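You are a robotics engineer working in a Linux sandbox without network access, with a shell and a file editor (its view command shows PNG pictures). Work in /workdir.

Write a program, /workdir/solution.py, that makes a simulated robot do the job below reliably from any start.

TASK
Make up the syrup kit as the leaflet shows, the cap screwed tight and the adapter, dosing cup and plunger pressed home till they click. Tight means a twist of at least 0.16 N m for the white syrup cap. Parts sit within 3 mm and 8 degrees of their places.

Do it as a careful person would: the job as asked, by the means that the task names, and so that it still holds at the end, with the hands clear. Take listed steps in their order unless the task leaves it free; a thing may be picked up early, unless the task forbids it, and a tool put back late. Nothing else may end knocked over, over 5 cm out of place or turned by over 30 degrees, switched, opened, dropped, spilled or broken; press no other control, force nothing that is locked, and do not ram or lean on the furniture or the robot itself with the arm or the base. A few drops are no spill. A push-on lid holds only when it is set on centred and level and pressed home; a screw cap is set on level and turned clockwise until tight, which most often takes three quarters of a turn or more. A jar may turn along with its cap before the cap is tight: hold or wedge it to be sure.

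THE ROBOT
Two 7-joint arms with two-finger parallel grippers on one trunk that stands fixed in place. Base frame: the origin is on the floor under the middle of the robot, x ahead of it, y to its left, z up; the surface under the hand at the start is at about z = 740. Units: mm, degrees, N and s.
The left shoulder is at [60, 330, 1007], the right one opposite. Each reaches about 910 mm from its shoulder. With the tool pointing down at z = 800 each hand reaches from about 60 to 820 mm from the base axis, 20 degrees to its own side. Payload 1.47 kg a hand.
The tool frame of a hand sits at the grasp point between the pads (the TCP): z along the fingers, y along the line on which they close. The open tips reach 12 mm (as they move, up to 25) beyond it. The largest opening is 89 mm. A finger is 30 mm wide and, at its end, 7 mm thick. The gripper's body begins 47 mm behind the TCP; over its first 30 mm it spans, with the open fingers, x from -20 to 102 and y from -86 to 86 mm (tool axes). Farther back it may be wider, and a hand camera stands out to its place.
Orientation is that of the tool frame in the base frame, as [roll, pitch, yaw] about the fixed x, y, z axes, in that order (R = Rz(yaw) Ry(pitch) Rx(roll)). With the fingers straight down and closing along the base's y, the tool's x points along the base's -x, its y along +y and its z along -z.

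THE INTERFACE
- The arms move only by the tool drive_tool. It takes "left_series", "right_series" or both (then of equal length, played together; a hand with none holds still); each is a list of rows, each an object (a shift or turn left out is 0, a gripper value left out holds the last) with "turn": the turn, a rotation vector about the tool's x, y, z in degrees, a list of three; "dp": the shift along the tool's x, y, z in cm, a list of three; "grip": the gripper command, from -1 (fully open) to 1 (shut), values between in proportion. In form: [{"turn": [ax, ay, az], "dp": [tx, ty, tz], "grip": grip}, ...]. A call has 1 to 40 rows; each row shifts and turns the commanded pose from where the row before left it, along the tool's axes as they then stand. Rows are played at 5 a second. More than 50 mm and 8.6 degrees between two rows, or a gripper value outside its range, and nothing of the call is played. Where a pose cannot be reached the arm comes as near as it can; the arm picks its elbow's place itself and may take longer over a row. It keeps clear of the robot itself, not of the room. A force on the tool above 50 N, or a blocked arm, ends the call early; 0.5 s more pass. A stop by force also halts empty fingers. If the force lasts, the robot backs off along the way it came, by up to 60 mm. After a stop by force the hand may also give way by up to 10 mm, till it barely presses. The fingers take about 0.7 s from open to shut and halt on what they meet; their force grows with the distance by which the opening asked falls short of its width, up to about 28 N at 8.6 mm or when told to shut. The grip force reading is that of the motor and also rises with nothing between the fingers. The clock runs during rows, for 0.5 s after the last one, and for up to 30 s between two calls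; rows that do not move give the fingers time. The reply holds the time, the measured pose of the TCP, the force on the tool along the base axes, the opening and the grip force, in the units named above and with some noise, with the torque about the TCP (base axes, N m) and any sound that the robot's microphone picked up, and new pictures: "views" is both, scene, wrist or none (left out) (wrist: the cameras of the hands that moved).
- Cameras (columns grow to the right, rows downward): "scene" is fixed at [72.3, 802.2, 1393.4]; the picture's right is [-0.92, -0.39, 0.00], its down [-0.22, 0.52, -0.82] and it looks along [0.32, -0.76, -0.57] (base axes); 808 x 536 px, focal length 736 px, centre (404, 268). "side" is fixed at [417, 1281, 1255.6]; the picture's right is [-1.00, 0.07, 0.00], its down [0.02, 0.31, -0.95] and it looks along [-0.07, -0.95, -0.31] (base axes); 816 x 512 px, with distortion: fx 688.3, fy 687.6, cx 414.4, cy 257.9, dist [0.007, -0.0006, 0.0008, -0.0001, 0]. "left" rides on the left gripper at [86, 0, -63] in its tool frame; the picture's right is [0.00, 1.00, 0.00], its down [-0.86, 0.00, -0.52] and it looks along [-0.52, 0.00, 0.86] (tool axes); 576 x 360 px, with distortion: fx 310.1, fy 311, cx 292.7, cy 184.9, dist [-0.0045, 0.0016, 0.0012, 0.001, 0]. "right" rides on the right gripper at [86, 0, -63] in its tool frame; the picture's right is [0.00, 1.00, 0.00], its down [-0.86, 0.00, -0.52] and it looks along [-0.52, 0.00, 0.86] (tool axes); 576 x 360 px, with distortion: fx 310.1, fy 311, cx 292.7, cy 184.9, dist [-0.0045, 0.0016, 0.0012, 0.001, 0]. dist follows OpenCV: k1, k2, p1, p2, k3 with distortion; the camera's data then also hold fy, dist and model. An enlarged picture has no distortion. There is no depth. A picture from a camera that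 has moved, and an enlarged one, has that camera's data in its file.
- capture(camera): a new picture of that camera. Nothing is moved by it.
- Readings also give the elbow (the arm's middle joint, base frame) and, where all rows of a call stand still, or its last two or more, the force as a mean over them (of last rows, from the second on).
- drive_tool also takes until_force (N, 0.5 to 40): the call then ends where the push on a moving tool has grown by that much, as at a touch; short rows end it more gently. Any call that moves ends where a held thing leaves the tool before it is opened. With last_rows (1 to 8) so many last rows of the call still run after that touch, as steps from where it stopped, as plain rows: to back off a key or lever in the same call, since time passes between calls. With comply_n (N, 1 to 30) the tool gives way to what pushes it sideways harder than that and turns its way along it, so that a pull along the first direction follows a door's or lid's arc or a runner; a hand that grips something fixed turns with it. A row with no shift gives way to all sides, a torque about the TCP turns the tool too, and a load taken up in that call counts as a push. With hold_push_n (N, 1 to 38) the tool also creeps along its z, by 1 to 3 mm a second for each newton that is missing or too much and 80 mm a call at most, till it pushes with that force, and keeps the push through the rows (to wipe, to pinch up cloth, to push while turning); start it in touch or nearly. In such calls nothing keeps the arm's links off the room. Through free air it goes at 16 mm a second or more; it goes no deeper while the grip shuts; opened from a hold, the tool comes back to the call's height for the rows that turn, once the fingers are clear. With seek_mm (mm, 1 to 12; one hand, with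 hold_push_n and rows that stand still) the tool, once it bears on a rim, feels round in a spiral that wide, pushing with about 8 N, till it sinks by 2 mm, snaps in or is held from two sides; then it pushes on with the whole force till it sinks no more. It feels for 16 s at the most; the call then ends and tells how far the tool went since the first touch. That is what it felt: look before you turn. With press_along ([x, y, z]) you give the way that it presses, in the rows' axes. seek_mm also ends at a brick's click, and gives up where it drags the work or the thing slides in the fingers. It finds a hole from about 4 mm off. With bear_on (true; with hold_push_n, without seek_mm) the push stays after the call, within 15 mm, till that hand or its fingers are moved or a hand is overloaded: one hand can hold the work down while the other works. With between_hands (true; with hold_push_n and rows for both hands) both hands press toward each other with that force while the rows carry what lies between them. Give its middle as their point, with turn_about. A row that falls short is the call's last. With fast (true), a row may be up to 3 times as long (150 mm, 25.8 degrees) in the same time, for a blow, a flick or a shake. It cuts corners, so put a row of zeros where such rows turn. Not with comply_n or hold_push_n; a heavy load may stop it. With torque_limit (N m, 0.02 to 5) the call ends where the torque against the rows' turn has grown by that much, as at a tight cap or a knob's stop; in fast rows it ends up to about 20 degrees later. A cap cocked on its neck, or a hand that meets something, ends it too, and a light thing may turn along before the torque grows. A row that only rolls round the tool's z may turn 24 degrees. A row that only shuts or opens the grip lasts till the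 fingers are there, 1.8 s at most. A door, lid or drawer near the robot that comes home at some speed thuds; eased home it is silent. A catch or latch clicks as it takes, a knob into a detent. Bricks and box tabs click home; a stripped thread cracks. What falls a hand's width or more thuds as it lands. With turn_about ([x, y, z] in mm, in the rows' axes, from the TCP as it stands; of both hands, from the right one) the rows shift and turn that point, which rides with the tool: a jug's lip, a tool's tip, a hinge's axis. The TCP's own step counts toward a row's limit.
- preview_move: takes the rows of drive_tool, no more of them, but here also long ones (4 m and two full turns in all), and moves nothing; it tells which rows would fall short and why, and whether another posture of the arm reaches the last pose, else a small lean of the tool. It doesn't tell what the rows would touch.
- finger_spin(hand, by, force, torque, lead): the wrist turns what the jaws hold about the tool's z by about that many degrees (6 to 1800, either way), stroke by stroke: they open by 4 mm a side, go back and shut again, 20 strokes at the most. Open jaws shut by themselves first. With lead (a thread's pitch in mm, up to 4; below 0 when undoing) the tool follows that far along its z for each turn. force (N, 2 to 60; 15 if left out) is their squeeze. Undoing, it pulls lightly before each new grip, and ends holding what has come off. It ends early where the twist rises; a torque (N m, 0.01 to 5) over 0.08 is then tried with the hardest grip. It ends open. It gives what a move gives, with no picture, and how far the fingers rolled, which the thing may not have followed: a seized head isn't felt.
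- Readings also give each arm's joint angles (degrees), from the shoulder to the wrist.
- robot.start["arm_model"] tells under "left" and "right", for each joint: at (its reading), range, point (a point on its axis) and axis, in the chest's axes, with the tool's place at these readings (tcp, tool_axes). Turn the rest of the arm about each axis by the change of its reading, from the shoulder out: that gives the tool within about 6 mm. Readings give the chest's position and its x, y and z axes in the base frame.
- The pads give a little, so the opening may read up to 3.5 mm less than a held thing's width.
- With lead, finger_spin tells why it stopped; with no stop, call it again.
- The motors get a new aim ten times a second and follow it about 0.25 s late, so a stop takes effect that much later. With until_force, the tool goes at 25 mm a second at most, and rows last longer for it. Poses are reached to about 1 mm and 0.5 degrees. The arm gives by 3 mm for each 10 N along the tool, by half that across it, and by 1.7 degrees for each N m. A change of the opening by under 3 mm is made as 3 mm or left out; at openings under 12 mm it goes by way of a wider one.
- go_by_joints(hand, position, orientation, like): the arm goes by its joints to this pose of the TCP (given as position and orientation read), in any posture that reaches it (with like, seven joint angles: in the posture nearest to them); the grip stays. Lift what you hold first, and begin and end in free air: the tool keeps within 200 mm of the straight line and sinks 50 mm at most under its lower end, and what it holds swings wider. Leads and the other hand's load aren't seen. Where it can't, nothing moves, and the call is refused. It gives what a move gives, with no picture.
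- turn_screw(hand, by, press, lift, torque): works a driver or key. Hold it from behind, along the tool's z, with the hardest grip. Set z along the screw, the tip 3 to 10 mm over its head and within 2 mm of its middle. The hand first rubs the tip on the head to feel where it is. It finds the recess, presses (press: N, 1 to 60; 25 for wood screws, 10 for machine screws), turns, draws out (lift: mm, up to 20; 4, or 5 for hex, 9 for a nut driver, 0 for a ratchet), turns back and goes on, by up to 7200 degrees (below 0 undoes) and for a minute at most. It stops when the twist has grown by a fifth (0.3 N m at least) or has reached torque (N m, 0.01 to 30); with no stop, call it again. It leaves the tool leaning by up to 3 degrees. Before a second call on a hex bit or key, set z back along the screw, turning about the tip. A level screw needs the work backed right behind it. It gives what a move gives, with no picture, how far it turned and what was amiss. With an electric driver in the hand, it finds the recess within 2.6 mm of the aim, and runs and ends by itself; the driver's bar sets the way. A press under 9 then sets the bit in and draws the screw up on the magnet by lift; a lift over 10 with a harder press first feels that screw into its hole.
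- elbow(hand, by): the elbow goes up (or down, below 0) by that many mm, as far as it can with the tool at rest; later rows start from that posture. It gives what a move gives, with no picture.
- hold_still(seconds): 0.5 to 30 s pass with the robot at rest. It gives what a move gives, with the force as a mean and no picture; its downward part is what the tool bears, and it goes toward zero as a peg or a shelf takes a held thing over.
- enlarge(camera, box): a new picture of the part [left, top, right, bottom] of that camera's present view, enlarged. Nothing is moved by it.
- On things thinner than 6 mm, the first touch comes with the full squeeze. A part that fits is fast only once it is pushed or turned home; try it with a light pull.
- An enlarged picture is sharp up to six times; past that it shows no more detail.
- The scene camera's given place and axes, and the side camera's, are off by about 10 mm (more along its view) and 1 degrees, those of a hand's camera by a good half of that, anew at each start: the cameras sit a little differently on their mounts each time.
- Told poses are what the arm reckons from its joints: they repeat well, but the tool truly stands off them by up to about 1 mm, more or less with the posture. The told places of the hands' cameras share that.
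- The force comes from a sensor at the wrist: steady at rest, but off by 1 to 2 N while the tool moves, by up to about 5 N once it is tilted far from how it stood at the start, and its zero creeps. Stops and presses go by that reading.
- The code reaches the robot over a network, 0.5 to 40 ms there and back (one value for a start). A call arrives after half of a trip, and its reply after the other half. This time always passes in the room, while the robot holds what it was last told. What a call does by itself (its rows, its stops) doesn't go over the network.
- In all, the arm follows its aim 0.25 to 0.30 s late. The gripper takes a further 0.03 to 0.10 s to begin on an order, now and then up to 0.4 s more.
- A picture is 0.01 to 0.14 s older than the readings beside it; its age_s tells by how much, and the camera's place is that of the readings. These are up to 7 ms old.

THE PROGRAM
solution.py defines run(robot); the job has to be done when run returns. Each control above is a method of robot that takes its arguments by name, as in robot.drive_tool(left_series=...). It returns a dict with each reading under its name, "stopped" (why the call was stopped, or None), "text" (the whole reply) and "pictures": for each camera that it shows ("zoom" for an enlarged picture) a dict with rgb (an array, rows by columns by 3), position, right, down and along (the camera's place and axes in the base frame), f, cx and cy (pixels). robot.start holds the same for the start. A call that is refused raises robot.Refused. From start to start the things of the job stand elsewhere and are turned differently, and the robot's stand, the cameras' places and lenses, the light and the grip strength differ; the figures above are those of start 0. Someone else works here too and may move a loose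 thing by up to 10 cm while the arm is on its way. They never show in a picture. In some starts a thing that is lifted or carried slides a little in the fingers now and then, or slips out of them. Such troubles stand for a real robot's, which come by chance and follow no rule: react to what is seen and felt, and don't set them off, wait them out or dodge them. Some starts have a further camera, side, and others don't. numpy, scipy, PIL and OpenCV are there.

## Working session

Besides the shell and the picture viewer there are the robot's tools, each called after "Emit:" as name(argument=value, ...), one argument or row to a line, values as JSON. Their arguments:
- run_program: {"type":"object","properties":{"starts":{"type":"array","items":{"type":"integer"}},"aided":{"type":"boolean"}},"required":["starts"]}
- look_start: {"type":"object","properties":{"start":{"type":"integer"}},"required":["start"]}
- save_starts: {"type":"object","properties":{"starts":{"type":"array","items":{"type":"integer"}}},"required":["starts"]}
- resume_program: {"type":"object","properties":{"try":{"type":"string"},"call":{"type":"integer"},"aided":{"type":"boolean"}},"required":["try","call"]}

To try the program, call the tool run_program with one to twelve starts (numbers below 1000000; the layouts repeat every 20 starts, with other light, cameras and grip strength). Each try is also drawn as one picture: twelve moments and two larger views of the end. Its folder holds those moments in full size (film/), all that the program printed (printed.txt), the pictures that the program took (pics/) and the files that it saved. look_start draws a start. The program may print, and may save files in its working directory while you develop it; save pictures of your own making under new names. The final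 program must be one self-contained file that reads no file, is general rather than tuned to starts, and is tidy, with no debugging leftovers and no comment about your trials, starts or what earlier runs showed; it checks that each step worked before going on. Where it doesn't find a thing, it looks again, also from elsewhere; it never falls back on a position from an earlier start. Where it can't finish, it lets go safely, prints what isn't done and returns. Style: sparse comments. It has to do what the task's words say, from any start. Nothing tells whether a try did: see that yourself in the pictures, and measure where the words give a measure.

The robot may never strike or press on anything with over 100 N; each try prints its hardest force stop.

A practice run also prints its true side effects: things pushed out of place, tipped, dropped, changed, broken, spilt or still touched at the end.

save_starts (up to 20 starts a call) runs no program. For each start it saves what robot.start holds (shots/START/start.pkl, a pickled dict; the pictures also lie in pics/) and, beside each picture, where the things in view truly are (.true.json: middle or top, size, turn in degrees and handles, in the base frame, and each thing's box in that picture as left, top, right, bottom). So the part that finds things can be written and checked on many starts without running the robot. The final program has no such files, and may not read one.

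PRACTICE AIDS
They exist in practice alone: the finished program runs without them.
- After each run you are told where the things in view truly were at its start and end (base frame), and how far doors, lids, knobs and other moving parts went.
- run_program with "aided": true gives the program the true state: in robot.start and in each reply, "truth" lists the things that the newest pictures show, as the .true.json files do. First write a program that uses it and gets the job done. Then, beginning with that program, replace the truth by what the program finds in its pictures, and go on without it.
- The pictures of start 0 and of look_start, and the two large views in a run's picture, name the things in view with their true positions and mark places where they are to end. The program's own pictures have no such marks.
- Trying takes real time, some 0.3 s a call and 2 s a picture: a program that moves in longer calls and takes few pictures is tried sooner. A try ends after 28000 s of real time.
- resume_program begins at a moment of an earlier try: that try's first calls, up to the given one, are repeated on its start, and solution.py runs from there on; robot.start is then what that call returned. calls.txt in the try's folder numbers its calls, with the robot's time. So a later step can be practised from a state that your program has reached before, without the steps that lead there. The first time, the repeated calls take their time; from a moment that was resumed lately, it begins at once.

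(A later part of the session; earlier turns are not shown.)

Emit:
run_program(
  starts=[500,501,502,503,504,505,506,507,508,509],
)

```text
start 500: the program ran to its end; ended at 686 s after 534 calls; force stops 0; side effects: none; picture: runs/048_start500/film.png
truly, at the start (base frame, mm): beige kit holder middle [421.0, 50.0, 766.0], turned -89.0 degrees; brown syrup bottle middle [322.0, 169.0, 795.0], turned 101.0 degrees; oral syringe barrel middle [283.0, 34.0, 758.0], turned -140.0 degrees; teal neck adapter middle [507.0, 226.0, 754.0], turned 49.0 degrees; white syrup cap middle [401.0, 362.0, 758.0], turned -125.0 degrees; clear dosing cup middle [551.0, -127.0, 756.0], turned 5.0 degrees; purple plunger middle [353.0, -126.0, 788.0], turned -89.0 degrees; syrup work board middle [391.0, 49.0, 757.0], turned -89.0 degrees; syrup leaflet middle [709.0, 1.0, 873.0], turned -88.0 degrees
truly, at the end (base frame, mm): beige kit holder middle [423.0, 48.0, 766.0], turned -92.0 degrees; brown syrup bottle middle [425.0, 70.0, 799.0], turned -54.0 degrees; oral syringe barrel middle [421.0, 14.0, 790.0], turned 110.0 degrees; teal neck adapter middle [425.0, 70.0, 841.0], turned -123.0 degrees; white syrup cap middle [425.0, 70.0, 841.0], turned -119.0 degrees; clear dosing cup middle [425.0, 70.0, 842.0], turned -116.0 degrees; purple plunger middle [420.0, 13.0, 803.0], turned -74.0 degrees
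The kit is made up.

start 501: the program ran to its end; ended at 829 s after 635 calls; force stops 0; side effects: none; picture: runs/048_start501/film.png
truly, at the start (base frame, mm): beige kit holder middle [411.0, -91.0, 766.0], turned -86.0 degrees; brown syrup bottle middle [504.0, -94.0, 795.0], turned -26.0 degrees; oral syringe barrel middle [528.0, 41.0, 755.0], turned 41.0 degrees; teal neck adapter middle [432.0, -178.0, 754.0], turned -78.0 degrees; white syrup cap middle [332.0, -109.0, 758.0], turned 62.0 degrees; clear dosing cup middle [486.0, -347.0, 759.0], turned -117.0 degrees; purple plunger middle [354.0, -270.0, 788.0], turned -86.0 degrees; syrup leaflet middle [673.0, -6.0, 873.0], turned -89.0 degrees; syrup work board middle [381.0, -93.0, 757.0], turned -86.0 degrees
truly, at the end (base frame, mm): beige kit holder middle [419.0, -102.0, 766.0], turned -91.0 degrees; brown syrup bottle middle [420.0, -80.0, 799.0], turned -140.0 degrees; oral syringe barrel middle [418.0, -135.0, 790.0], turned -106.0 degrees; teal neck adapter middle [420.0, -80.0, 841.0], turned 123.0 degrees; white syrup cap middle [420.0, -80.0, 841.0], turned 168.0 degrees; clear dosing cup middle [420.0, -80.0, 842.0], turned -72.0 degrees; purple plunger middle [418.0, -135.0, 803.0], turned -71.0 degrees; syrup work board middle [381.0, -93.0, 757.0], turned -86.0 degrees
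Setback: the barrel is not where it was
The kit is made up.

start 502: the program ran to its end; ended at 700 s after 535 calls; force stops 0; side effects: none; picture: runs/048_start502/film.png
truly, at the start (base frame, mm): beige kit holder middle [584.0, -128.0, 766.0], turned -91.0 degrees; brown syrup bottle middle [685.0, -202.0, 795.0], turned 12.0 degrees; oral syringe barrel middle [612.0, -344.0, 758.0], turned 126.0 degrees; teal neck adapter middle [621.0, 143.0, 754.0], turned -53.0 degrees; white syrup cap middle [455.0, -39.0, 758.0], turned -70.0 degrees; clear dosing cup middle [611.0, -415.0, 759.0], turned 85.0 degrees; purple plunger middle [509.0, -301.0, 788.0], turned -91.0 degrees; syrup work board middle [554.0, -127.0, 757.0], turned -91.0 degrees
truly, at the end (base frame, mm): beige kit holder middle [585.0, -128.0, 766.0], turned -93.0 degrees; brown syrup bottle middle [587.0, -107.0, 799.0], turned 11.0 degrees; oral syringe barrel middle [584.0, -162.0, 790.0], turned -129.0 degrees; teal neck adapter middle [587.0, -107.0, 841.0], turned -98.0 degrees; white syrup cap middle [587.0, -107.0, 841.0], turned 103.0 degrees; clear dosing cup middle [587.0, -107.0, 842.0], turned 131.0 degrees; purple plunger middle [584.0, -162.0, 803.0], turned -77.0 degrees
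The kit is made up.

start 503: the program ran to its end; ended at 831 s after 648 calls; force stops 0; side effects: none; picture: runs/048_start503/film.png
truly, at the start (base frame, mm): beige kit holder middle [571.0, -65.0, 766.0], turned -88.0 degrees; brown syrup bottle middle [533.0, 48.0, 795.0], turned 178.0 degrees; oral syringe barrel middle [695.0, -94.0, 755.0], turned 44.0 degrees; teal neck adapter middle [594.0, 214.0, 754.0], turned 43.0 degrees; white syrup cap middle [508.0, 129.0, 758.0], turned 146.0 degrees; clear dosing cup middle [597.0, -283.0, 759.0], turned -39.0 degrees; purple plunger middle [507.0, -243.0, 788.0], turned -88.0 degrees; syrup work board middle [541.0, -67.0, 757.0], turned -88.0 degrees; syrup leaflet middle [855.0, 13.0, 873.0], turned -85.0 degrees
truly, at the end (base frame, mm): beige kit holder middle [574.0, -68.0, 766.0], turned -89.0 degrees; brown syrup bottle middle [574.0, -46.0, 799.0], turned 153.0 degrees; oral syringe barrel middle [573.0, -101.0, 790.0], turned -75.0 degrees; teal neck adapter middle [574.0, -46.0, 841.0], turned 3.0 degrees; white syrup cap middle [574.0, -46.0, 841.0], turned -50.0 degrees; clear dosing cup middle [574.0, -46.0, 842.0], turned -1.0 degrees; purple plunger middle [573.0, -100.0, 803.0], turned -71.0 degrees
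Setback: the plunger is not where it was
The kit is made up.

start 504: the program ran to its end; ended at 739 s after 564 calls; force stops 0; side effects: none; picture: runs/048_start504/film.png
truly, at the start (base frame, mm): beige kit holder middle [519.0, -74.0, 766.0], turned -91.0 degrees; brown syrup bottle middle [419.0, 206.0, 795.0], turned 22.0 degrees; oral syringe barrel middle [607.0, -251.0, 758.0], turned -57.0 degrees; teal neck adapter middle [406.0, 6.0, 754.0], turned -147.0 degrees; white syrup cap middle [609.0, 221.0, 758.0], turned 88.0 degrees; clear dosing cup middle [461.0, -337.0, 759.0], turned 40.0 degrees; purple plunger middle [445.0, -248.0, 788.0], turned -91.0 degrees; syrup work board middle [489.0, -73.0, 757.0], turned -91.0 degrees
truly, at the end (base frame, mm): beige kit holder middle [520.0, -70.0, 766.0], turned -93.0 degrees; brown syrup bottle middle [522.0, -48.0, 799.0], turned -53.0 degrees; oral syringe barrel middle [518.0, -103.0, 790.0], turned -94.0 degrees; teal neck adapter middle [522.0, -48.0, 841.0], turned 153.0 degrees; white syrup cap middle [522.0, -48.0, 841.0], turned -156.0 degrees; clear dosing cup middle [522.0, -48.0, 842.0], turned 70.0 degrees; purple plunger middle [518.0, -103.0, 803.0], turned -76.0 degrees
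The kit is made up.

start 505: the program ran to its end; ended at 744 s after 581 calls; force stops 0; side effects: none; picture: runs/048_start505/film.png
truly, at the start (base frame, mm): beige kit holder middle [512.0, 21.0, 766.0], turned -91.0 degrees; brown syrup bottle middle [521.0, -98.0, 795.0], turned -177.0 degrees; oral syringe barrel middle [387.0, -147.0, 758.0], turned -34.0 degrees; teal neck adapter middle [655.0, -2.0, 746.0], turned -109.0 degrees; white syrup cap middle [451.0, 115.0, 758.0], turned -93.0 degrees; clear dosing cup middle [385.0, -41.0, 759.0], turned 33.0 degrees; purple plunger middle [439.0, -153.0, 788.0], turned -91.0 degrees; syrup work board middle [482.0, 21.0, 757.0], turned -91.0 degrees
truly, at the end (base frame, mm): beige kit holder middle [513.0, 16.0, 766.0], turned -96.0 degrees; brown syrup bottle middle [516.0, 38.0, 799.0], turned 123.0 degrees; oral syringe barrel middle [509.0, -18.0, 790.0], turned 99.0 degrees; teal neck adapter middle [516.0, 38.0, 841.0], turned 143.0 degrees; white syrup cap middle [516.0, 38.0, 841.0], turned 1.0 degrees; clear dosing cup middle [516.0, 38.0, 842.0], turned 30.0 degrees; purple plunger middle [508.0, -19.0, 803.0], turned -94.0 degrees
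The kit is made up.

start 506: the program ran to its end; ended at 701 s after 556 calls; force stops 0; side effects: none; picture: runs/048_start506/film.png
truly, at the start (base frame, mm): beige kit holder middle [470.0, -108.0, 766.0], turned -88.0 degrees; brown syrup bottle middle [567.0, 40.0, 795.0], turned 159.0 degrees; oral syringe barrel middle [605.0, -279.0, 753.0], turned -42.0 degrees; teal neck adapter middle [505.0, -1.0, 754.0], turned 90.0 degrees; white syrup cap middle [369.0, -29.0, 758.0], turned 128.0 degrees; clear dosing cup middle [475.0, -414.0, 759.0], turned 79.0 degrees; purple plunger middle [405.0, -285.0, 788.0], turned -88.0 degrees; syrup work board middle [440.0, -108.0, 757.0], turned -88.0 degrees; syrup leaflet middle [739.0, -49.0, 873.0], turned -89.0 degrees
truly, at the end (base frame, mm): beige kit holder middle [474.0, -103.0, 766.0], turned -90.0 degrees; brown syrup bottle middle [475.0, -80.0, 799.0], turned 74.0 degrees; oral syringe barrel middle [475.0, -137.0, 790.0], turned -135.0 degrees; teal neck adapter middle [475.0, -80.0, 841.0], turned 4.0 degrees; white syrup cap middle [475.0, -80.0, 841.0], turned -141.0 degrees; clear dosing cup middle [475.0, -80.0, 842.0], turned 125.0 degrees; purple plunger middle [475.0, -137.0, 803.0], turned -58.0 degrees
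The kit is made up.

start 507: the program ran to its end; ended at 813 s after 650 calls; force stops 0; side effects: none; picture: runs/048_start507/film.png
truly, at the start (base frame, mm): beige kit holder middle [408.0, 170.0, 766.0], turned -89.0 degrees; brown syrup bottle middle [261.0, 404.0, 795.0], turned 171.0 degrees; oral syringe barrel middle [487.0, 84.0, 758.0], turned -167.0 degrees; teal neck adapter middle [288.0, 328.0, 754.0], turned -3.0 degrees; white syrup cap middle [243.0, 160.0, 758.0], turned -74.0 degrees; clear dosing cup middle [450.0, -149.0, 759.0], turned 34.0 degrees; purple plunger middle [342.0, -6.0, 788.0], turned -89.0 degrees; syrup leaflet middle [727.0, 43.0, 873.0], turned -109.0 degrees; syrup work board middle [378.0, 170.0, 757.0], turned -89.0 degrees
truly, at the end (base frame, mm): beige kit holder middle [411.0, 170.0, 766.0], turned -91.0 degrees; brown syrup bottle middle [413.0, 191.0, 799.0], turned 85.0 degrees; oral syringe barrel middle [411.0, 136.0, 790.0], turned -131.0 degrees; teal neck adapter middle [413.0, 191.0, 841.0], turned -38.0 degrees; white syrup cap middle [413.0, 191.0, 841.0], turned 89.0 degrees; clear dosing cup middle [413.0, 191.0, 842.0], turned 64.0 degrees; purple plunger middle [411.0, 136.0, 803.0], turned -74.0 degrees; syrup work board middle [378.0, 170.0, 757.0], turned -89.0 degrees
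Setback: the adapter has moved
The kit is made up.

start 508: the program ran to its end; ended at 687 s after 534 calls; force stops 0; side effects: none; picture: runs/048_start508/film.png
truly, at the start (base frame, mm): beige kit holder middle [465.0, 126.0, 766.0], turned -91.0 degrees; brown syrup bottle middle [457.0, 6.0, 795.0], turned 152.0 degrees; oral syringe barrel middle [627.0, 144.0, 750.0], turned -21.0 degrees; teal neck adapter middle [429.0, 420.0, 754.0], turned -100.0 degrees; white syrup cap middle [549.0, 408.0, 758.0], turned -21.0 degrees; clear dosing cup middle [311.0, -39.0, 759.0], turned -128.0 degrees; purple plunger middle [391.0, -48.0, 788.0], turned -91.0 degrees; syrup work board middle [435.0, 126.0, 757.0], turned -91.0 degrees; syrup leaflet middle [744.0, 25.0, 873.0], turned -92.0 degrees
truly, at the end (base frame, mm): beige kit holder middle [470.0, 123.0, 766.0], turned -93.0 degrees; brown syrup bottle middle [471.0, 145.0, 799.0], turned 152.0 degrees; oral syringe barrel middle [468.0, 88.0, 790.0], turned 59.0 degrees; teal neck adapter middle [471.0, 145.0, 841.0], turned -162.0 degrees; white syrup cap middle [471.0, 145.0, 841.0], turned 105.0 degrees; clear dosing cup middle [471.0, 145.0, 842.0], turned -131.0 degrees; purple plunger middle [468.0, 88.0, 803.0], turned -82.0 degrees; syrup work board middle [435.0, 126.0, 757.0], turned -91.0 degrees
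The kit is made up.

start 509: the program ran to its end; ended at 704 s after 546 calls; force stops 0; side effects: none; picture: runs/048_start509/film.png
truly, at the start (base frame, mm): beige kit holder middle [511.0, -20.0, 766.0], turned -89.0 degrees; brown syrup bottle middle [605.0, 101.0, 795.0], turned 51.0 degrees; oral syringe barrel middle [455.0, -4.0, 758.0], turned -1.0 degrees; teal neck adapter middle [508.0, 157.0, 754.0], turned 47.0 degrees; white syrup cap middle [342.0, -22.0, 758.0], turned 38.0 degrees; clear dosing cup middle [404.0, -267.0, 759.0], turned 30.0 degrees; purple plunger middle [444.0, -196.0, 788.0], turned -89.0 degrees; syrup work board middle [481.0, -20.0, 757.0], turned -89.0 degrees
truly, at the end (base frame, mm): beige kit holder middle [513.0, -19.0, 766.0], turned -90.0 degrees; brown syrup bottle middle [514.0, 4.0, 799.0], turned 27.0 degrees; oral syringe barrel middle [512.0, -54.0, 790.0], turned 168.0 degrees; teal neck adapter middle [514.0, 4.0, 841.0], turned 6.0 degrees; white syrup cap middle [514.0, 4.0, 841.0], turned -154.0 degrees; clear dosing cup middle [514.0, 4.0, 842.0], turned 30.0 degrees; purple plunger middle [512.0, -54.0, 803.0], turned -74.0 degrees
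The kit is made up.
```

```bash
cd /workdir && md5sum solution.py dev/old/final_a.py && wc -l solution.py && ls runs | tail -15
```

```text
fd0f794e0831d5dfd0d569075f3ed531  solution.py
fd0f794e0831d5dfd0d569075f3ed531  dev/old/final_a.py
1522 solution.py
046_start319
046_start320
046_start321
047_start322
047_start323
048_start500
048_start501
048_start502
048_start503
048_start504
048_start505
048_start506
048_start507
048_start508
048_start509
```

Emit:
run_program(
  starts=[510,511,512,513,514,515,516,517,518,519],
)

```text
start 510: the program ran to its end; ended at 732 s after 570 calls; force stops 0; side effects: none; picture: runs/049_start510/film.png
truly, at the start (base frame, mm): beige kit holder middle [419.0, -191.0, 766.0], turned -94.0 degrees; brown syrup bottle middle [282.0, -110.0, 795.0], turned 127.0 degrees; oral syringe barrel middle [514.0, -176.0, 758.0], turned -167.0 degrees; teal neck adapter middle [447.0, -274.0, 754.0], turned 85.0 degrees; white syrup cap middle [490.0, 87.0, 758.0], turned 55.0 degrees; clear dosing cup middle [517.0, -369.0, 759.0], turned 178.0 degrees; purple plunger middle [336.0, -360.0, 788.0], turned -94.0 degrees; syrup leaflet middle [724.0, -119.0, 873.0], turned -102.0 degrees; syrup work board middle [389.0, -189.0, 757.0], turned -94.0 degrees
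truly, at the end (base frame, mm): beige kit holder middle [421.0, -189.0, 766.0], turned -96.0 degrees; brown syrup bottle middle [424.0, -168.0, 799.0], turned 91.0 degrees; oral syringe barrel middle [418.0, -223.0, 790.0], turned 161.0 degrees; white syrup cap middle [424.0, -168.0, 841.0], turned -150.0 degrees; clear dosing cup middle [424.0, -168.0, 842.0], turned -152.0 degrees; purple plunger middle [418.0, -223.0, 803.0], turned -79.0 degrees; syrup work board middle [389.0, -188.0, 757.0], turned -94.0 degrees
Setback: the barrel does not sit in its place
The kit is made up.

start 511: the program ran to its end; ended at 912 s after 693 calls; force stops 0; side effects: none; picture: runs/049_start511/film.png
truly, at the start (base frame, mm): beige kit holder middle [534.0, -117.0, 766.0], turned -87.0 degrees; brown syrup bottle middle [564.0, 170.0, 795.0], turned 32.0 degrees; oral syringe barrel middle [611.0, -78.0, 758.0], turned 108.0 degrees; teal neck adapter middle [405.0, 43.0, 754.0], turned 174.0 degrees; white syrup cap middle [651.0, 80.0, 756.0], turned 105.0 degrees; clear dosing cup middle [377.0, -327.0, 759.0], turned 170.0 degrees; purple plunger middle [472.0, -295.0, 788.0], turned -87.0 degrees; syrup work board middle [504.0, -118.0, 757.0], turned -87.0 degrees; syrup leaflet middle [811.0, -34.0, 873.0], turned -84.0 degrees
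truly, at the end (base frame, mm): beige kit holder middle [537.0, -118.0, 766.0], turned -90.0 degrees; brown syrup bottle middle [539.0, -95.0, 799.0], turned -46.0 degrees; oral syringe barrel middle [537.0, -152.0, 790.0], turned -135.0 degrees; teal neck adapter middle [538.0, -95.0, 841.0], turned 105.0 degrees; white syrup cap middle [538.0, -95.0, 841.0], turned -140.0 degrees; clear dosing cup middle [538.0, -95.0, 842.0], turned -167.0 degrees; purple plunger middle [537.0, -152.0, 803.0], turned -73.0 degrees
Setback: the adapter has moved
The kit is made up.

start 512: the program ran to its end; ended at 844 s after 644 calls; force stops 0; side effects: none; picture: runs/049_start512/film.png
truly, at the start (base frame, mm): beige kit holder middle [451.0, 43.0, 766.0], turned -93.0 degrees; brown syrup bottle middle [352.0, 102.0, 795.0], turned -47.0 degrees; oral syringe barrel middle [423.0, -49.0, 758.0], turned -134.0 degrees; teal neck adapter middle [441.0, 234.0, 754.0], turned -175.0 degrees; white syrup cap middle [376.0, 208.0, 758.0], turned -53.0 degrees; clear dosing cup middle [509.0, -56.0, 759.0], turned 81.0 degrees; purple plunger middle [373.0, -129.0, 788.0], turned -93.0 degrees; syrup work board middle [421.0, 44.0, 757.0], turned -93.0 degrees
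truly, at the end (base frame, mm): beige kit holder middle [456.0, 41.0, 766.0], turned -95.0 degrees; brown syrup bottle middle [459.0, 62.0, 799.0], turned -88.0 degrees; oral syringe barrel middle [453.0, 7.0, 790.0], turned -146.0 degrees; teal neck adapter middle [459.0, 62.0, 841.0], turned 152.0 degrees; white syrup cap middle [459.0, 62.0, 841.0], turned 83.0 degrees; clear dosing cup middle [459.0, 62.0, 842.0], turned 96.0 degrees; purple plunger middle [453.0, 7.0, 803.0], turned -78.0 degrees
Setback: the adapter has moved
The kit is made up.

start 513: the program ran to its end; ended at 710 s after 542 calls; force stops 0; side effects: none; picture: runs/049_start513/film.png
truly, at the start (base frame, mm): beige kit holder middle [485.0, -5.0, 766.0], turned -88.0 degrees; brown syrup bottle middle [511.0, 245.0, 795.0], turned -70.0 degrees; oral syringe barrel middle [475.0, 193.0, 758.0], turned 93.0 degrees; teal neck adapter middle [359.0, 113.0, 754.0], turned 152.0 degrees; white syrup cap middle [595.0, 154.0, 758.0], turned -168.0 degrees; clear dosing cup middle [573.0, -319.0, 759.0], turned -178.0 degrees; purple plunger middle [419.0, -182.0, 788.0], turned -88.0 degrees; syrup work board middle [455.0, -6.0, 757.0], turned -88.0 degrees; syrup leaflet middle [764.0, 23.0, 873.0], turned -93.0 degrees
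truly, at the end (base frame, mm): beige kit holder middle [487.0, -8.0, 766.0], turned -92.0 degrees; brown syrup bottle middle [489.0, 14.0, 799.0], turned 164.0 degrees; oral syringe barrel middle [486.0, -41.0, 790.0], turned 123.0 degrees; teal neck adapter middle [489.0, 14.0, 841.0], turned 42.0 degrees; white syrup cap middle [489.0, 14.0, 841.0], turned -103.0 degrees; clear dosing cup middle [489.0, 14.0, 842.0], turned -134.0 degrees; purple plunger middle [486.0, -41.0, 803.0], turned -89.0 degrees
The kit is made up.

start 514: the program ran to its end; ended at 750 s after 591 calls; force stops 0; side effects: none; picture: runs/049_start514/film.png
truly, at the start (base frame, mm): beige kit holder middle [521.0, 116.0, 766.0], turned -87.0 degrees; brown syrup bottle middle [362.0, 126.0, 795.0], turned 58.0 degrees; oral syringe barrel middle [582.0, 72.0, 758.0], turned -146.0 degrees; teal neck adapter middle [584.0, 272.0, 754.0], turned -51.0 degrees; white syrup cap middle [471.0, 256.0, 758.0], turned 115.0 degrees; clear dosing cup middle [452.0, 152.0, 759.0], turned 76.0 degrees; purple plunger middle [459.0, -62.0, 788.0], turned -87.0 degrees; syrup work board middle [491.0, 114.0, 757.0], turned -87.0 degrees; syrup leaflet middle [825.0, 70.0, 873.0], turned -94.0 degrees
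truly, at the end (base frame, mm): beige kit holder middle [522.0, 112.0, 766.0], turned -90.0 degrees; brown syrup bottle middle [523.0, 133.0, 799.0], turned 46.0 degrees; oral syringe barrel middle [522.0, 79.0, 790.0], turned 169.0 degrees; teal neck adapter middle [523.0, 133.0, 841.0], turned -110.0 degrees; white syrup cap middle [523.0, 133.0, 841.0], turned -97.0 degrees; clear dosing cup middle [523.0, 133.0, 842.0], turned 29.0 degrees; purple plunger middle [521.0, 80.0, 803.0], turned -72.0 degrees
The kit is made up.

start 515: the program ran to its end; ended at 687 s after 555 calls; force stops 0; side effects: none; picture: runs/049_start515/film.png
truly, at the start (base frame, mm): beige kit holder middle [570.0, 7.0, 766.0], turned -90.0 degrees; brown syrup bottle middle [430.0, 167.0, 795.0], turned 74.0 degrees; oral syringe barrel middle [453.0, 111.0, 758.0], turned -50.0 degrees; teal neck adapter middle [578.0, 106.0, 754.0], turned -128.0 degrees; white syrup cap middle [579.0, -89.0, 758.0], turned 59.0 degrees; clear dosing cup middle [467.0, -24.0, 759.0], turned -137.0 degrees; purple plunger middle [501.0, -169.0, 788.0], turned -90.0 degrees; syrup work board middle [540.0, 6.0, 757.0], turned -90.0 degrees
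truly, at the end (base frame, mm): beige kit holder middle [571.0, 6.0, 766.0], turned -92.0 degrees; brown syrup bottle middle [573.0, 27.0, 799.0], turned 13.0 degrees; oral syringe barrel middle [570.0, -27.0, 790.0], turned -107.0 degrees; teal neck adapter middle [573.0, 27.0, 841.0], turned 66.0 degrees; white syrup cap middle [573.0, 27.0, 841.0], turned 140.0 degrees; clear dosing cup middle [573.0, 27.0, 842.0], turned -122.0 degrees; purple plunger middle [570.0, -27.0, 803.0], turned -74.0 degrees
The kit is made up.

start 516: the program ran to its end; ended at 828 s after 650 calls; force stops 0; side effects: none; picture: runs/049_start516/film.png
truly, at the start (base frame, mm): beige kit holder middle [422.0, 32.0, 766.0], turned -93.0 degrees; brown syrup bottle middle [322.0, 148.0, 795.0], turned 130.0 degrees; oral syringe barrel middle [388.0, -88.0, 758.0], turned 165.0 degrees; teal neck adapter middle [499.0, 55.0, 754.0], turned 122.0 degrees; white syrup cap middle [501.0, 201.0, 758.0], turned -147.0 degrees; clear dosing cup middle [301.0, 5.0, 759.0], turned -40.0 degrees; purple plunger middle [343.0, -139.0, 788.0], turned -93.0 degrees; syrup work board middle [392.0, 34.0, 757.0], turned -93.0 degrees; syrup leaflet middle [720.0, -92.0, 873.0], turned -103.0 degrees
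truly, at the end (base frame, mm): beige kit holder middle [427.0, 37.0, 766.0], turned -98.0 degrees; brown syrup bottle middle [431.0, 58.0, 799.0], turned -164.0 degrees; oral syringe barrel middle [422.0, 3.0, 790.0], turned 42.0 degrees; teal neck adapter middle [431.0, 58.0, 841.0], turned 159.0 degrees; white syrup cap middle [431.0, 58.0, 841.0], turned 92.0 degrees; clear dosing cup middle [431.0, 58.0, 842.0], turned -7.0 degrees; purple plunger middle [422.0, 3.0, 803.0], turned -78.0 degrees
Setback: the barrel slipped out of the fingers
The kit is made up.

start 517: the program ran to its end; ended at 886 s after 696 calls; force stops 0; side effects: none; picture: runs/049_start517/film.png
truly, at the start (base frame, mm): beige kit holder middle [473.0, -91.0, 766.0], turned -88.0 degrees; brown syrup bottle middle [485.0, -231.0, 795.0], turned -146.0 degrees; oral syringe barrel middle [367.0, -177.0, 758.0], turned 139.0 degrees; teal neck adapter middle [377.0, -106.0, 754.0], turned 69.0 degrees; white syrup cap middle [461.0, 164.0, 758.0], turned -29.0 degrees; clear dosing cup middle [447.0, -323.0, 759.0], turned 122.0 degrees; purple plunger middle [408.0, -268.0, 788.0], turned -88.0 degrees; syrup work board middle [443.0, -92.0, 757.0], turned -88.0 degrees; syrup leaflet middle [766.0, -34.0, 873.0], turned -101.0 degrees
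truly, at the end (base frame, mm): beige kit holder middle [476.0, -92.0, 766.0], turned -91.0 degrees; brown syrup bottle middle [478.0, -70.0, 799.0], turned -165.0 degrees; oral syringe barrel middle [476.0, -126.0, 790.0], turned -92.0 degrees; teal neck adapter middle [478.0, -70.0, 841.0], turned 4.0 degrees; white syrup cap middle [478.0, -70.0, 841.0], turned 110.0 degrees; clear dosing cup middle [478.0, -70.0, 842.0], turned -155.0 degrees; purple plunger middle [476.0, -126.0, 803.0], turned -73.0 degrees
Setback: the cap has moved
Setback: the barrel does not sit in its place
The kit is made up.

start 518: the program ran to its end; ended at 732 s after 553 calls; force stops 0; side effects: none; picture: runs/049_start518/film.png
truly, at the start (base frame, mm): beige kit holder middle [466.0, 175.0, 766.0], turned -87.0 degrees; brown syrup bottle middle [389.0, 287.0, 795.0], turned 174.0 degrees; oral syringe barrel middle [544.0, 49.0, 758.0], turned 150.0 degrees; teal neck adapter middle [592.0, 216.0, 750.0], turned 5.0 degrees; white syrup cap middle [575.0, 169.0, 758.0], turned -15.0 degrees; clear dosing cup middle [445.0, 73.0, 759.0], turned -10.0 degrees; purple plunger middle [406.0, -3.0, 788.0], turned -87.0 degrees; syrup work board middle [436.0, 174.0, 757.0], turned -87.0 degrees; syrup leaflet middle [742.0, 28.0, 873.0], turned -87.0 degrees
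truly, at the end (base frame, mm): beige kit holder middle [469.0, 175.0, 766.0], turned -88.0 degrees; brown syrup bottle middle [469.0, 196.0, 799.0], turned 130.0 degrees; oral syringe barrel middle [471.0, 141.0, 790.0], turned -163.0 degrees; teal neck adapter middle [469.0, 196.0, 841.0], turned 124.0 degrees; white syrup cap middle [469.0, 196.0, 841.0], turned 162.0 degrees; clear dosing cup middle [469.0, 196.0, 842.0], turned -40.0 degrees; purple plunger middle [471.0, 141.0, 803.0], turned -68.0 degrees; syrup work board middle [436.0, 174.0, 757.0], turned -87.0 degrees
The kit is made up.

start 519: the program ran to its end; ended at 708 s after 532 calls; force stops 0; side effects: none; picture: runs/049_start519/film.png
truly, at the start (base frame, mm): beige kit holder middle [406.0, 21.0, 766.0], turned -93.0 degrees; brown syrup bottle middle [454.0, 309.0, 795.0], turned -36.0 degrees; oral syringe barrel middle [469.0, 202.0, 758.0], turned -69.0 degrees; teal neck adapter middle [362.0, 289.0, 754.0], turned 178.0 degrees; white syrup cap middle [280.0, 150.0, 758.0], turned -58.0 degrees; clear dosing cup middle [247.0, -10.0, 759.0], turned 135.0 degrees; purple plunger middle [328.0, -151.0, 788.0], turned -93.0 degrees; syrup work board middle [376.0, 22.0, 757.0], turned -93.0 degrees; syrup leaflet middle [682.0, 25.0, 873.0], turned -85.0 degrees
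truly, at the end (base frame, mm): beige kit holder middle [409.0, 20.0, 766.0], turned -97.0 degrees; brown syrup bottle middle [412.0, 40.0, 799.0], turned 6.0 degrees; oral syringe barrel middle [405.0, -14.0, 790.0], turned 170.0 degrees; teal neck adapter middle [412.0, 40.0, 841.0], turned -127.0 degrees; white syrup cap middle [412.0, 40.0, 841.0], turned -141.0 degrees; clear dosing cup middle [412.0, 40.0, 842.0], turned 164.0 degrees; purple plunger middle [405.0, -14.0, 803.0], turned -78.0 degrees
The kit is made up.
```

View /workdir/runs/049_start516/film.png

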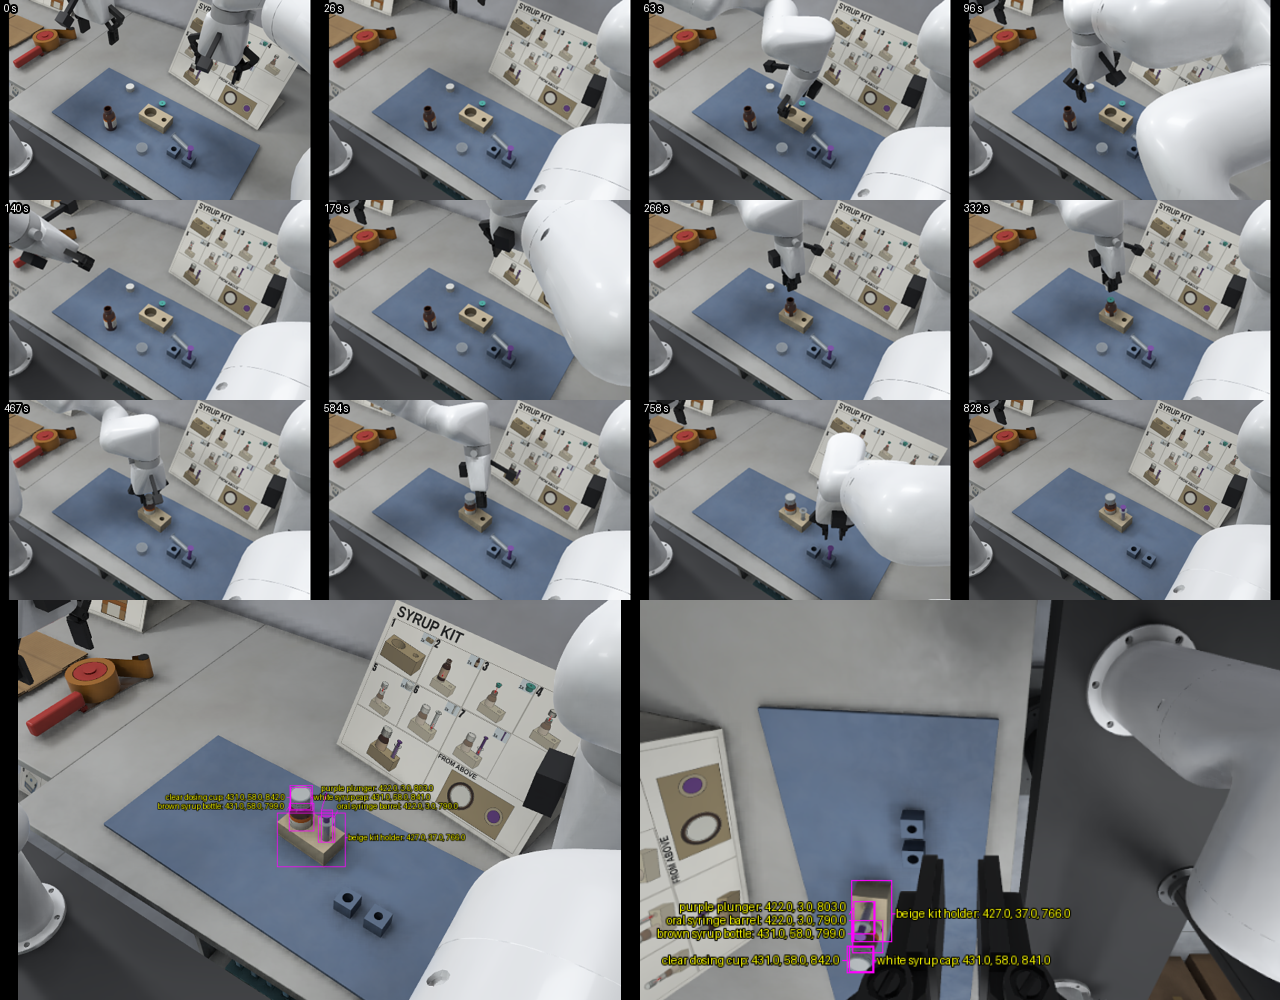

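```bash
cd /workdir && ls runs/049_start516 && cat runs/049_start516/printed.txt && grep -n -i -E "click|thud|crack|left the tool|slip" runs/049_start516/calls.txt | head -40; head -5 runs/049_start516/calls.txt | cut -c1-300
```

```text
calls.txt
film
film.png
pics
printed.txt
solution.py
Setback: the barrel slipped out of the fingers
The kit is made up.
1 3.0 s go_by_joints
2 6.0 s go_by_joints
3 7.7 s go_by_joints
4 9.2 s go_by_joints
5 14.4 s go_by_joints
```

View /workdir/runs/049_start517/film.png

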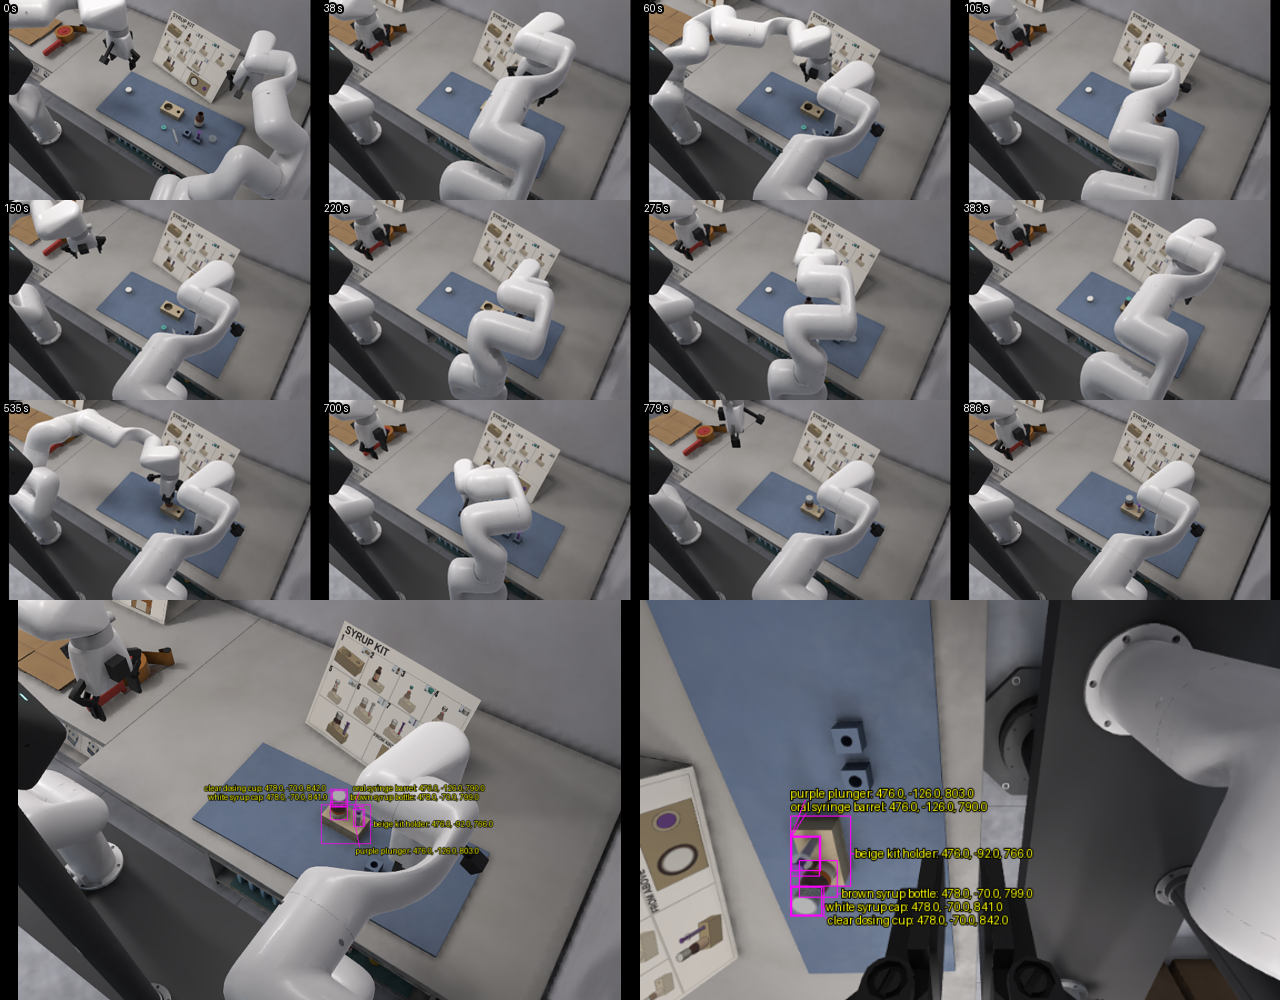

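View /workdir/runs/049_start510/film.png

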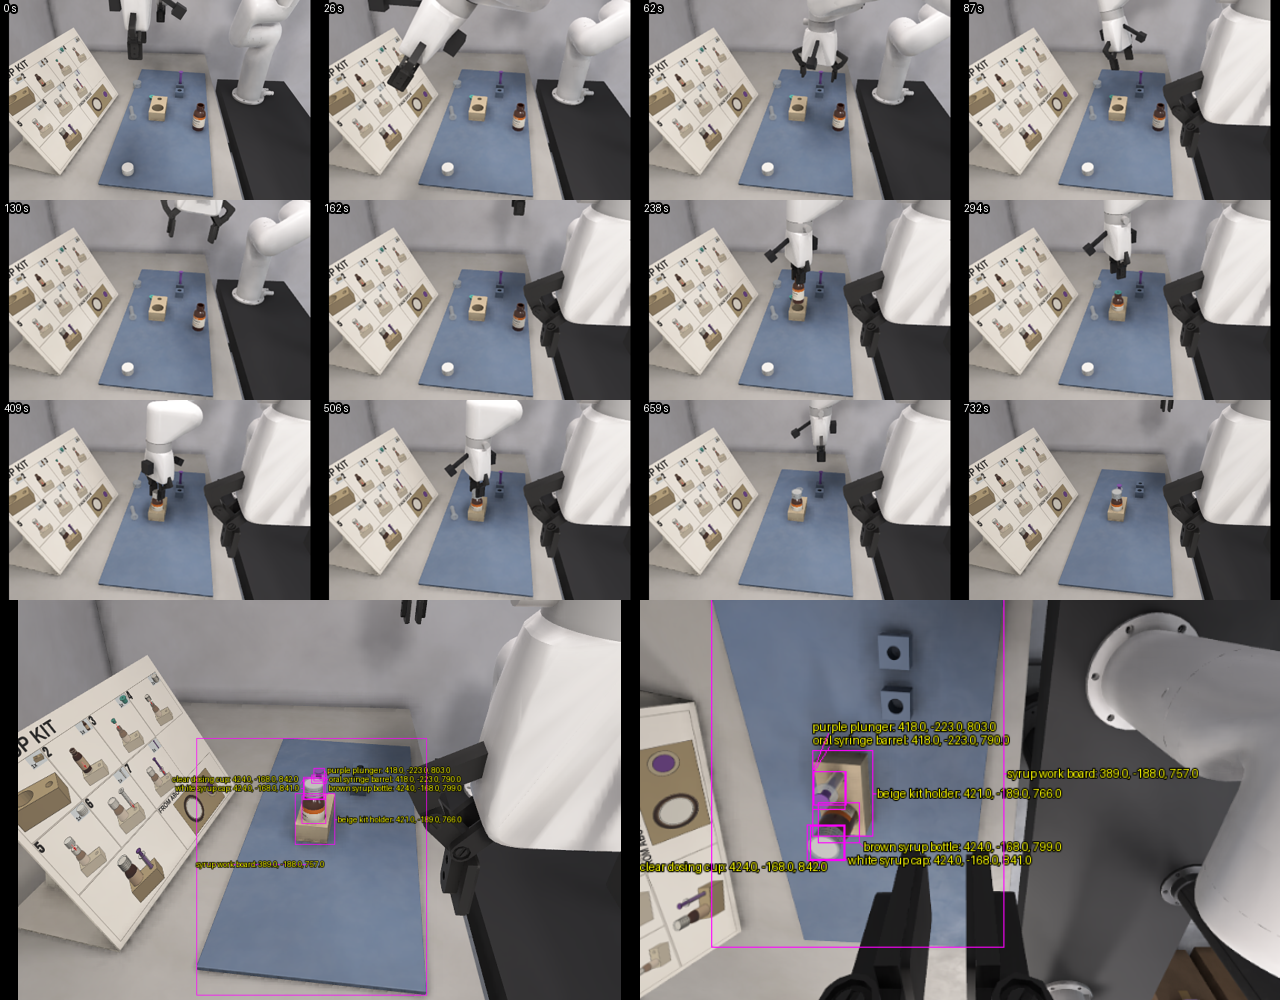

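```bash
cd /workdir && md5sum solution.py runs/049_start510/solution.py && grep -n -E "does not sit in its place|torque_limit|TIGHT|open\(|truth|import " solution.py; for s in 500 501 502 503 504 505 506 507 508 509; do echo "$s: $(cat runs/048_start$s/printed.txt | tr '\n' '|')"; done
```

```text
fd0f794e0831d5dfd0d569075f3ed531  solution.py
fd0f794e0831d5dfd0d569075f3ed531  runs/049_start510/solution.py
5:import re
6:from collections import namedtuple
8:import cv2
9:import numpy as np
10:from scipy import ndimage
11:from scipy.optimize import least_squares
12:from scipy.spatial.transform import Rotation
1407:            raise Trouble(f'the {part.name} does not sit in its place')
1445:        stopped = arm.play([{'turn': [0, 0, 8]}] * max(rows, 1), hold_push_n=push, torque_limit=TWIST, bear_on=True,
500: The kit is made up.|
501: Setback: the barrel is not where it was|The kit is made up.|
502: The kit is made up.|
503: Setback: the plunger is not where it was|The kit is made up.|
504: The kit is made up.|
505: The kit is made up.|
506: The kit is made up.|
507: Setback: the adapter has moved|The kit is made up.|
508: The kit is made up.|
509: The kit is made up.|
```

```bash
cd /workdir && sed -n 1365,1522p solution.py; grep -n "^TWIST" solution.py
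```

```text
            return False
        room.shift_kit(seat.base, (seat.base.pose[0] + offset() * LEVEL, seat.base.pose[1]))
        part.pose = room.over_seat(part, min(-offset()[2], seat.depth))
        return True

    def insert(self, arm, part):
        """Makes up to three tries at setting the part in; returns whether one worked."""
        for last in False, False, True:
            try:
                if self.set_in(arm, part):
                    return True
            except Trouble:
                if last or not arm.part:
                    raise
            arm.lift()
            self.eyes.find_holder(arm)
        return False

    def install(self, part):
        room = self.room
        for turn in range(7):
            plan = self.pick_up(part, choosy=turn == 0)
            arm = plan.arm
            if plan.goal:
                self.put_down(arm, plan.goal)
            elif self.insert(arm, part):
                break
            elif part in (room.cap, room.cup):
                # Their two ends look alike, so one that does not go on is taken to be upside down.
                self.set_aside(arm)
                part.pose = compose(part.pose, (-part.height * UP, rot([180, 0, 0])))
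            else:
                raise Trouble(f'the {part.name} did not go into its place')
            self.eyes.look(arm, part, 6)
        else:
            raise Trouble(f'the {part.name} could not be brought into a good position')
        arm.part = None
        if part is room.cap:
            self.screw(arm, 6)
        self.let_go(arm)
        self.eyes.look(arm, part, 3)
        if not room.is_seated(part):
            raise Trouble(f'the {part.name} does not sit in its place')
        room.kit.append(part)

    def hover(self, part, hold, opening):
        """Brings a hand over a part of the kit; returns the arm."""
        ways = [(arm, self.reach(arm, (part.pose[0], np.eye(3)), hold, opening, ignore=[part])) for arm in self.arms]
        ways = [(arm, way) for arm, way in ways if way]
        if not ways:
            raise Trouble(f'there is no way to reach the {part.name}')
        arm, way = max(ways, key=lambda pair: pair[1].worth + 5 * (length(pair[0].pose[0] - part.pose[0]) < 150))
        arm.other.park()
        arm.travel(way.joints)
        arm.grip(opening)
        return arm

    def press(self, part):
        """Presses a part with the shut fingertips till it clicks."""
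        room, tips = self.room, finger_reach(0) * UP
        arm = self.hover(part, (tips + 5 * UP, downward(0)), 0)
        self.eyes.look(arm, part, 2)
        lowest = min(room.home(part)[0][2], part.pose[0][2]) - 10
        arm.settle(part.pose[0] + 4 * UP, align(arm.pose[1][:, 2], -UP) @ arm.pose[1], tips, 0.5)
        if arm.move(arm.pose[0] * LEVEL + lowest * UP + tips, step=2, until_force=4):
            spot = arm.pose[0]
            for force in 6, 12, 18, 24, 30, 36:
                if not room.clicks:
                    arm.bear(force, spot)
        arm.ease_off()
        arm.shift(65 * UP)
        if not room.clicks:
            raise Trouble(f'the {part.name} did not click')

    def screw(self, arm, push):
        """One clockwise stroke with the cap in the fingers; returns its angle if the twist ended it, else None."""
        spot, before = arm.pose[0], arm.joints[6]
        for force in np.arange(6, push + 1, 6):
            arm.bear(force, spot)
        rows = int(min(160 + arm.chain.side * arm.joints[6], 320) / 8)
        stopped = arm.play([{'turn': [0, 0, 8]}] * max(rows, 1), hold_push_n=push, torque_limit=TWIST, bear_on=True,
                           turn_about=arm.hold[0].tolist())
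        tight = stopped and 'torque' in arm.reply['stopped']
        arm.ease_off()
        return abs(arm.joints[6] - before) if tight else None

    def tighten(self, cap):
        """Turns the cap stroke by stroke; pushing down on it keeps the bottle from turning along."""
        _, hold, width = next(cap.holds(self.room.level))
        arm = self.hover(cap, hold, width + 14)
        for push in 24, 24, 24, 30, 30, 30:
            arm.travel(np.append(arm.joints[:6], arm.chain.side * 160))
            self.eyes.look(arm, cap, 1)
            R = align(arm.pose[1][:, 2], -UP) @ arm.pose[1]
            arm.settle(cap.pose[0] + 16 * UP, R, hold[0], 0.3)
            arm.move(cap.pose[0] - R @ hold[0], R, step=5, until_force=5)
            if abs(arm.grip(0) - width + 1) > 2.5:
                raise Trouble('the fingers did not shut on the cap')
            arm.hold = hold
            turned = self.screw(arm, push)
            self.let_go(arm, width + 14)
            if turned is not None and turned < 45:
                return
        raise Trouble('the cap did not come tight')

    def free_hands(self):
        """Puts down whatever is held, and takes the hands out of the way."""
        for arm in self.arms:
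            if arm.part:
                arm.lift()
                self.eyes.find_holder(arm)
                self.set_aside(arm)
            elif arm.pose[0][2] < 930:
                self.let_go(arm)
        for arm in sorted(self.arms, key=lambda arm: -abs(arm.pose[0][1])):
            arm.park()

    def work(self):
        """Does the steps that are left, beginning with a fresh look at everything."""
        room = self.room
        self.attempts += 1
        base = room.seats[self.to_do[0]].base
        if base in (room.bottle, room.barrel) and any(arm.part for arm in self.arms):
            # These stand loosely, and may be out of place where the next part would not go in.
            self.to_do.insert(0, base)
        self.free_hands()
        if not self.eyes.ready:
            self.eyes.find_fixtures()
        self.to_do[0].pose = None
        while self.to_do:
            part = self.to_do[0]
            if not part.pose:
                self.eyes.survey(self.to_do)
            if part not in room.kit:
                self.install(part)
            if part is room.cap:
                self.tighten(part)
            elif part in (room.adapter, room.cup, room.plunger):
                self.press(part)
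            part.pose = part.pose[0] * LEVEL + room.home(part)[0] * UP, part.pose[1]
            self.to_do, self.attempts, room.clicks = self.to_do[1:], 1, 0


def persist(step, tries):
    for _ in range(tries):
        try:
            return step()
        except Exception as trouble:
            print('Setback:', trouble)
            if isinstance(trouble, Missing):
                break


def run(robot):
    job = Job(robot)
    persist(job.work, 14)
    persist(job.free_hands, 3)
    print('Not done: ' + ', '.join(part.name for part in job.to_do) if job.to_do else 'The kit is made up.')
```

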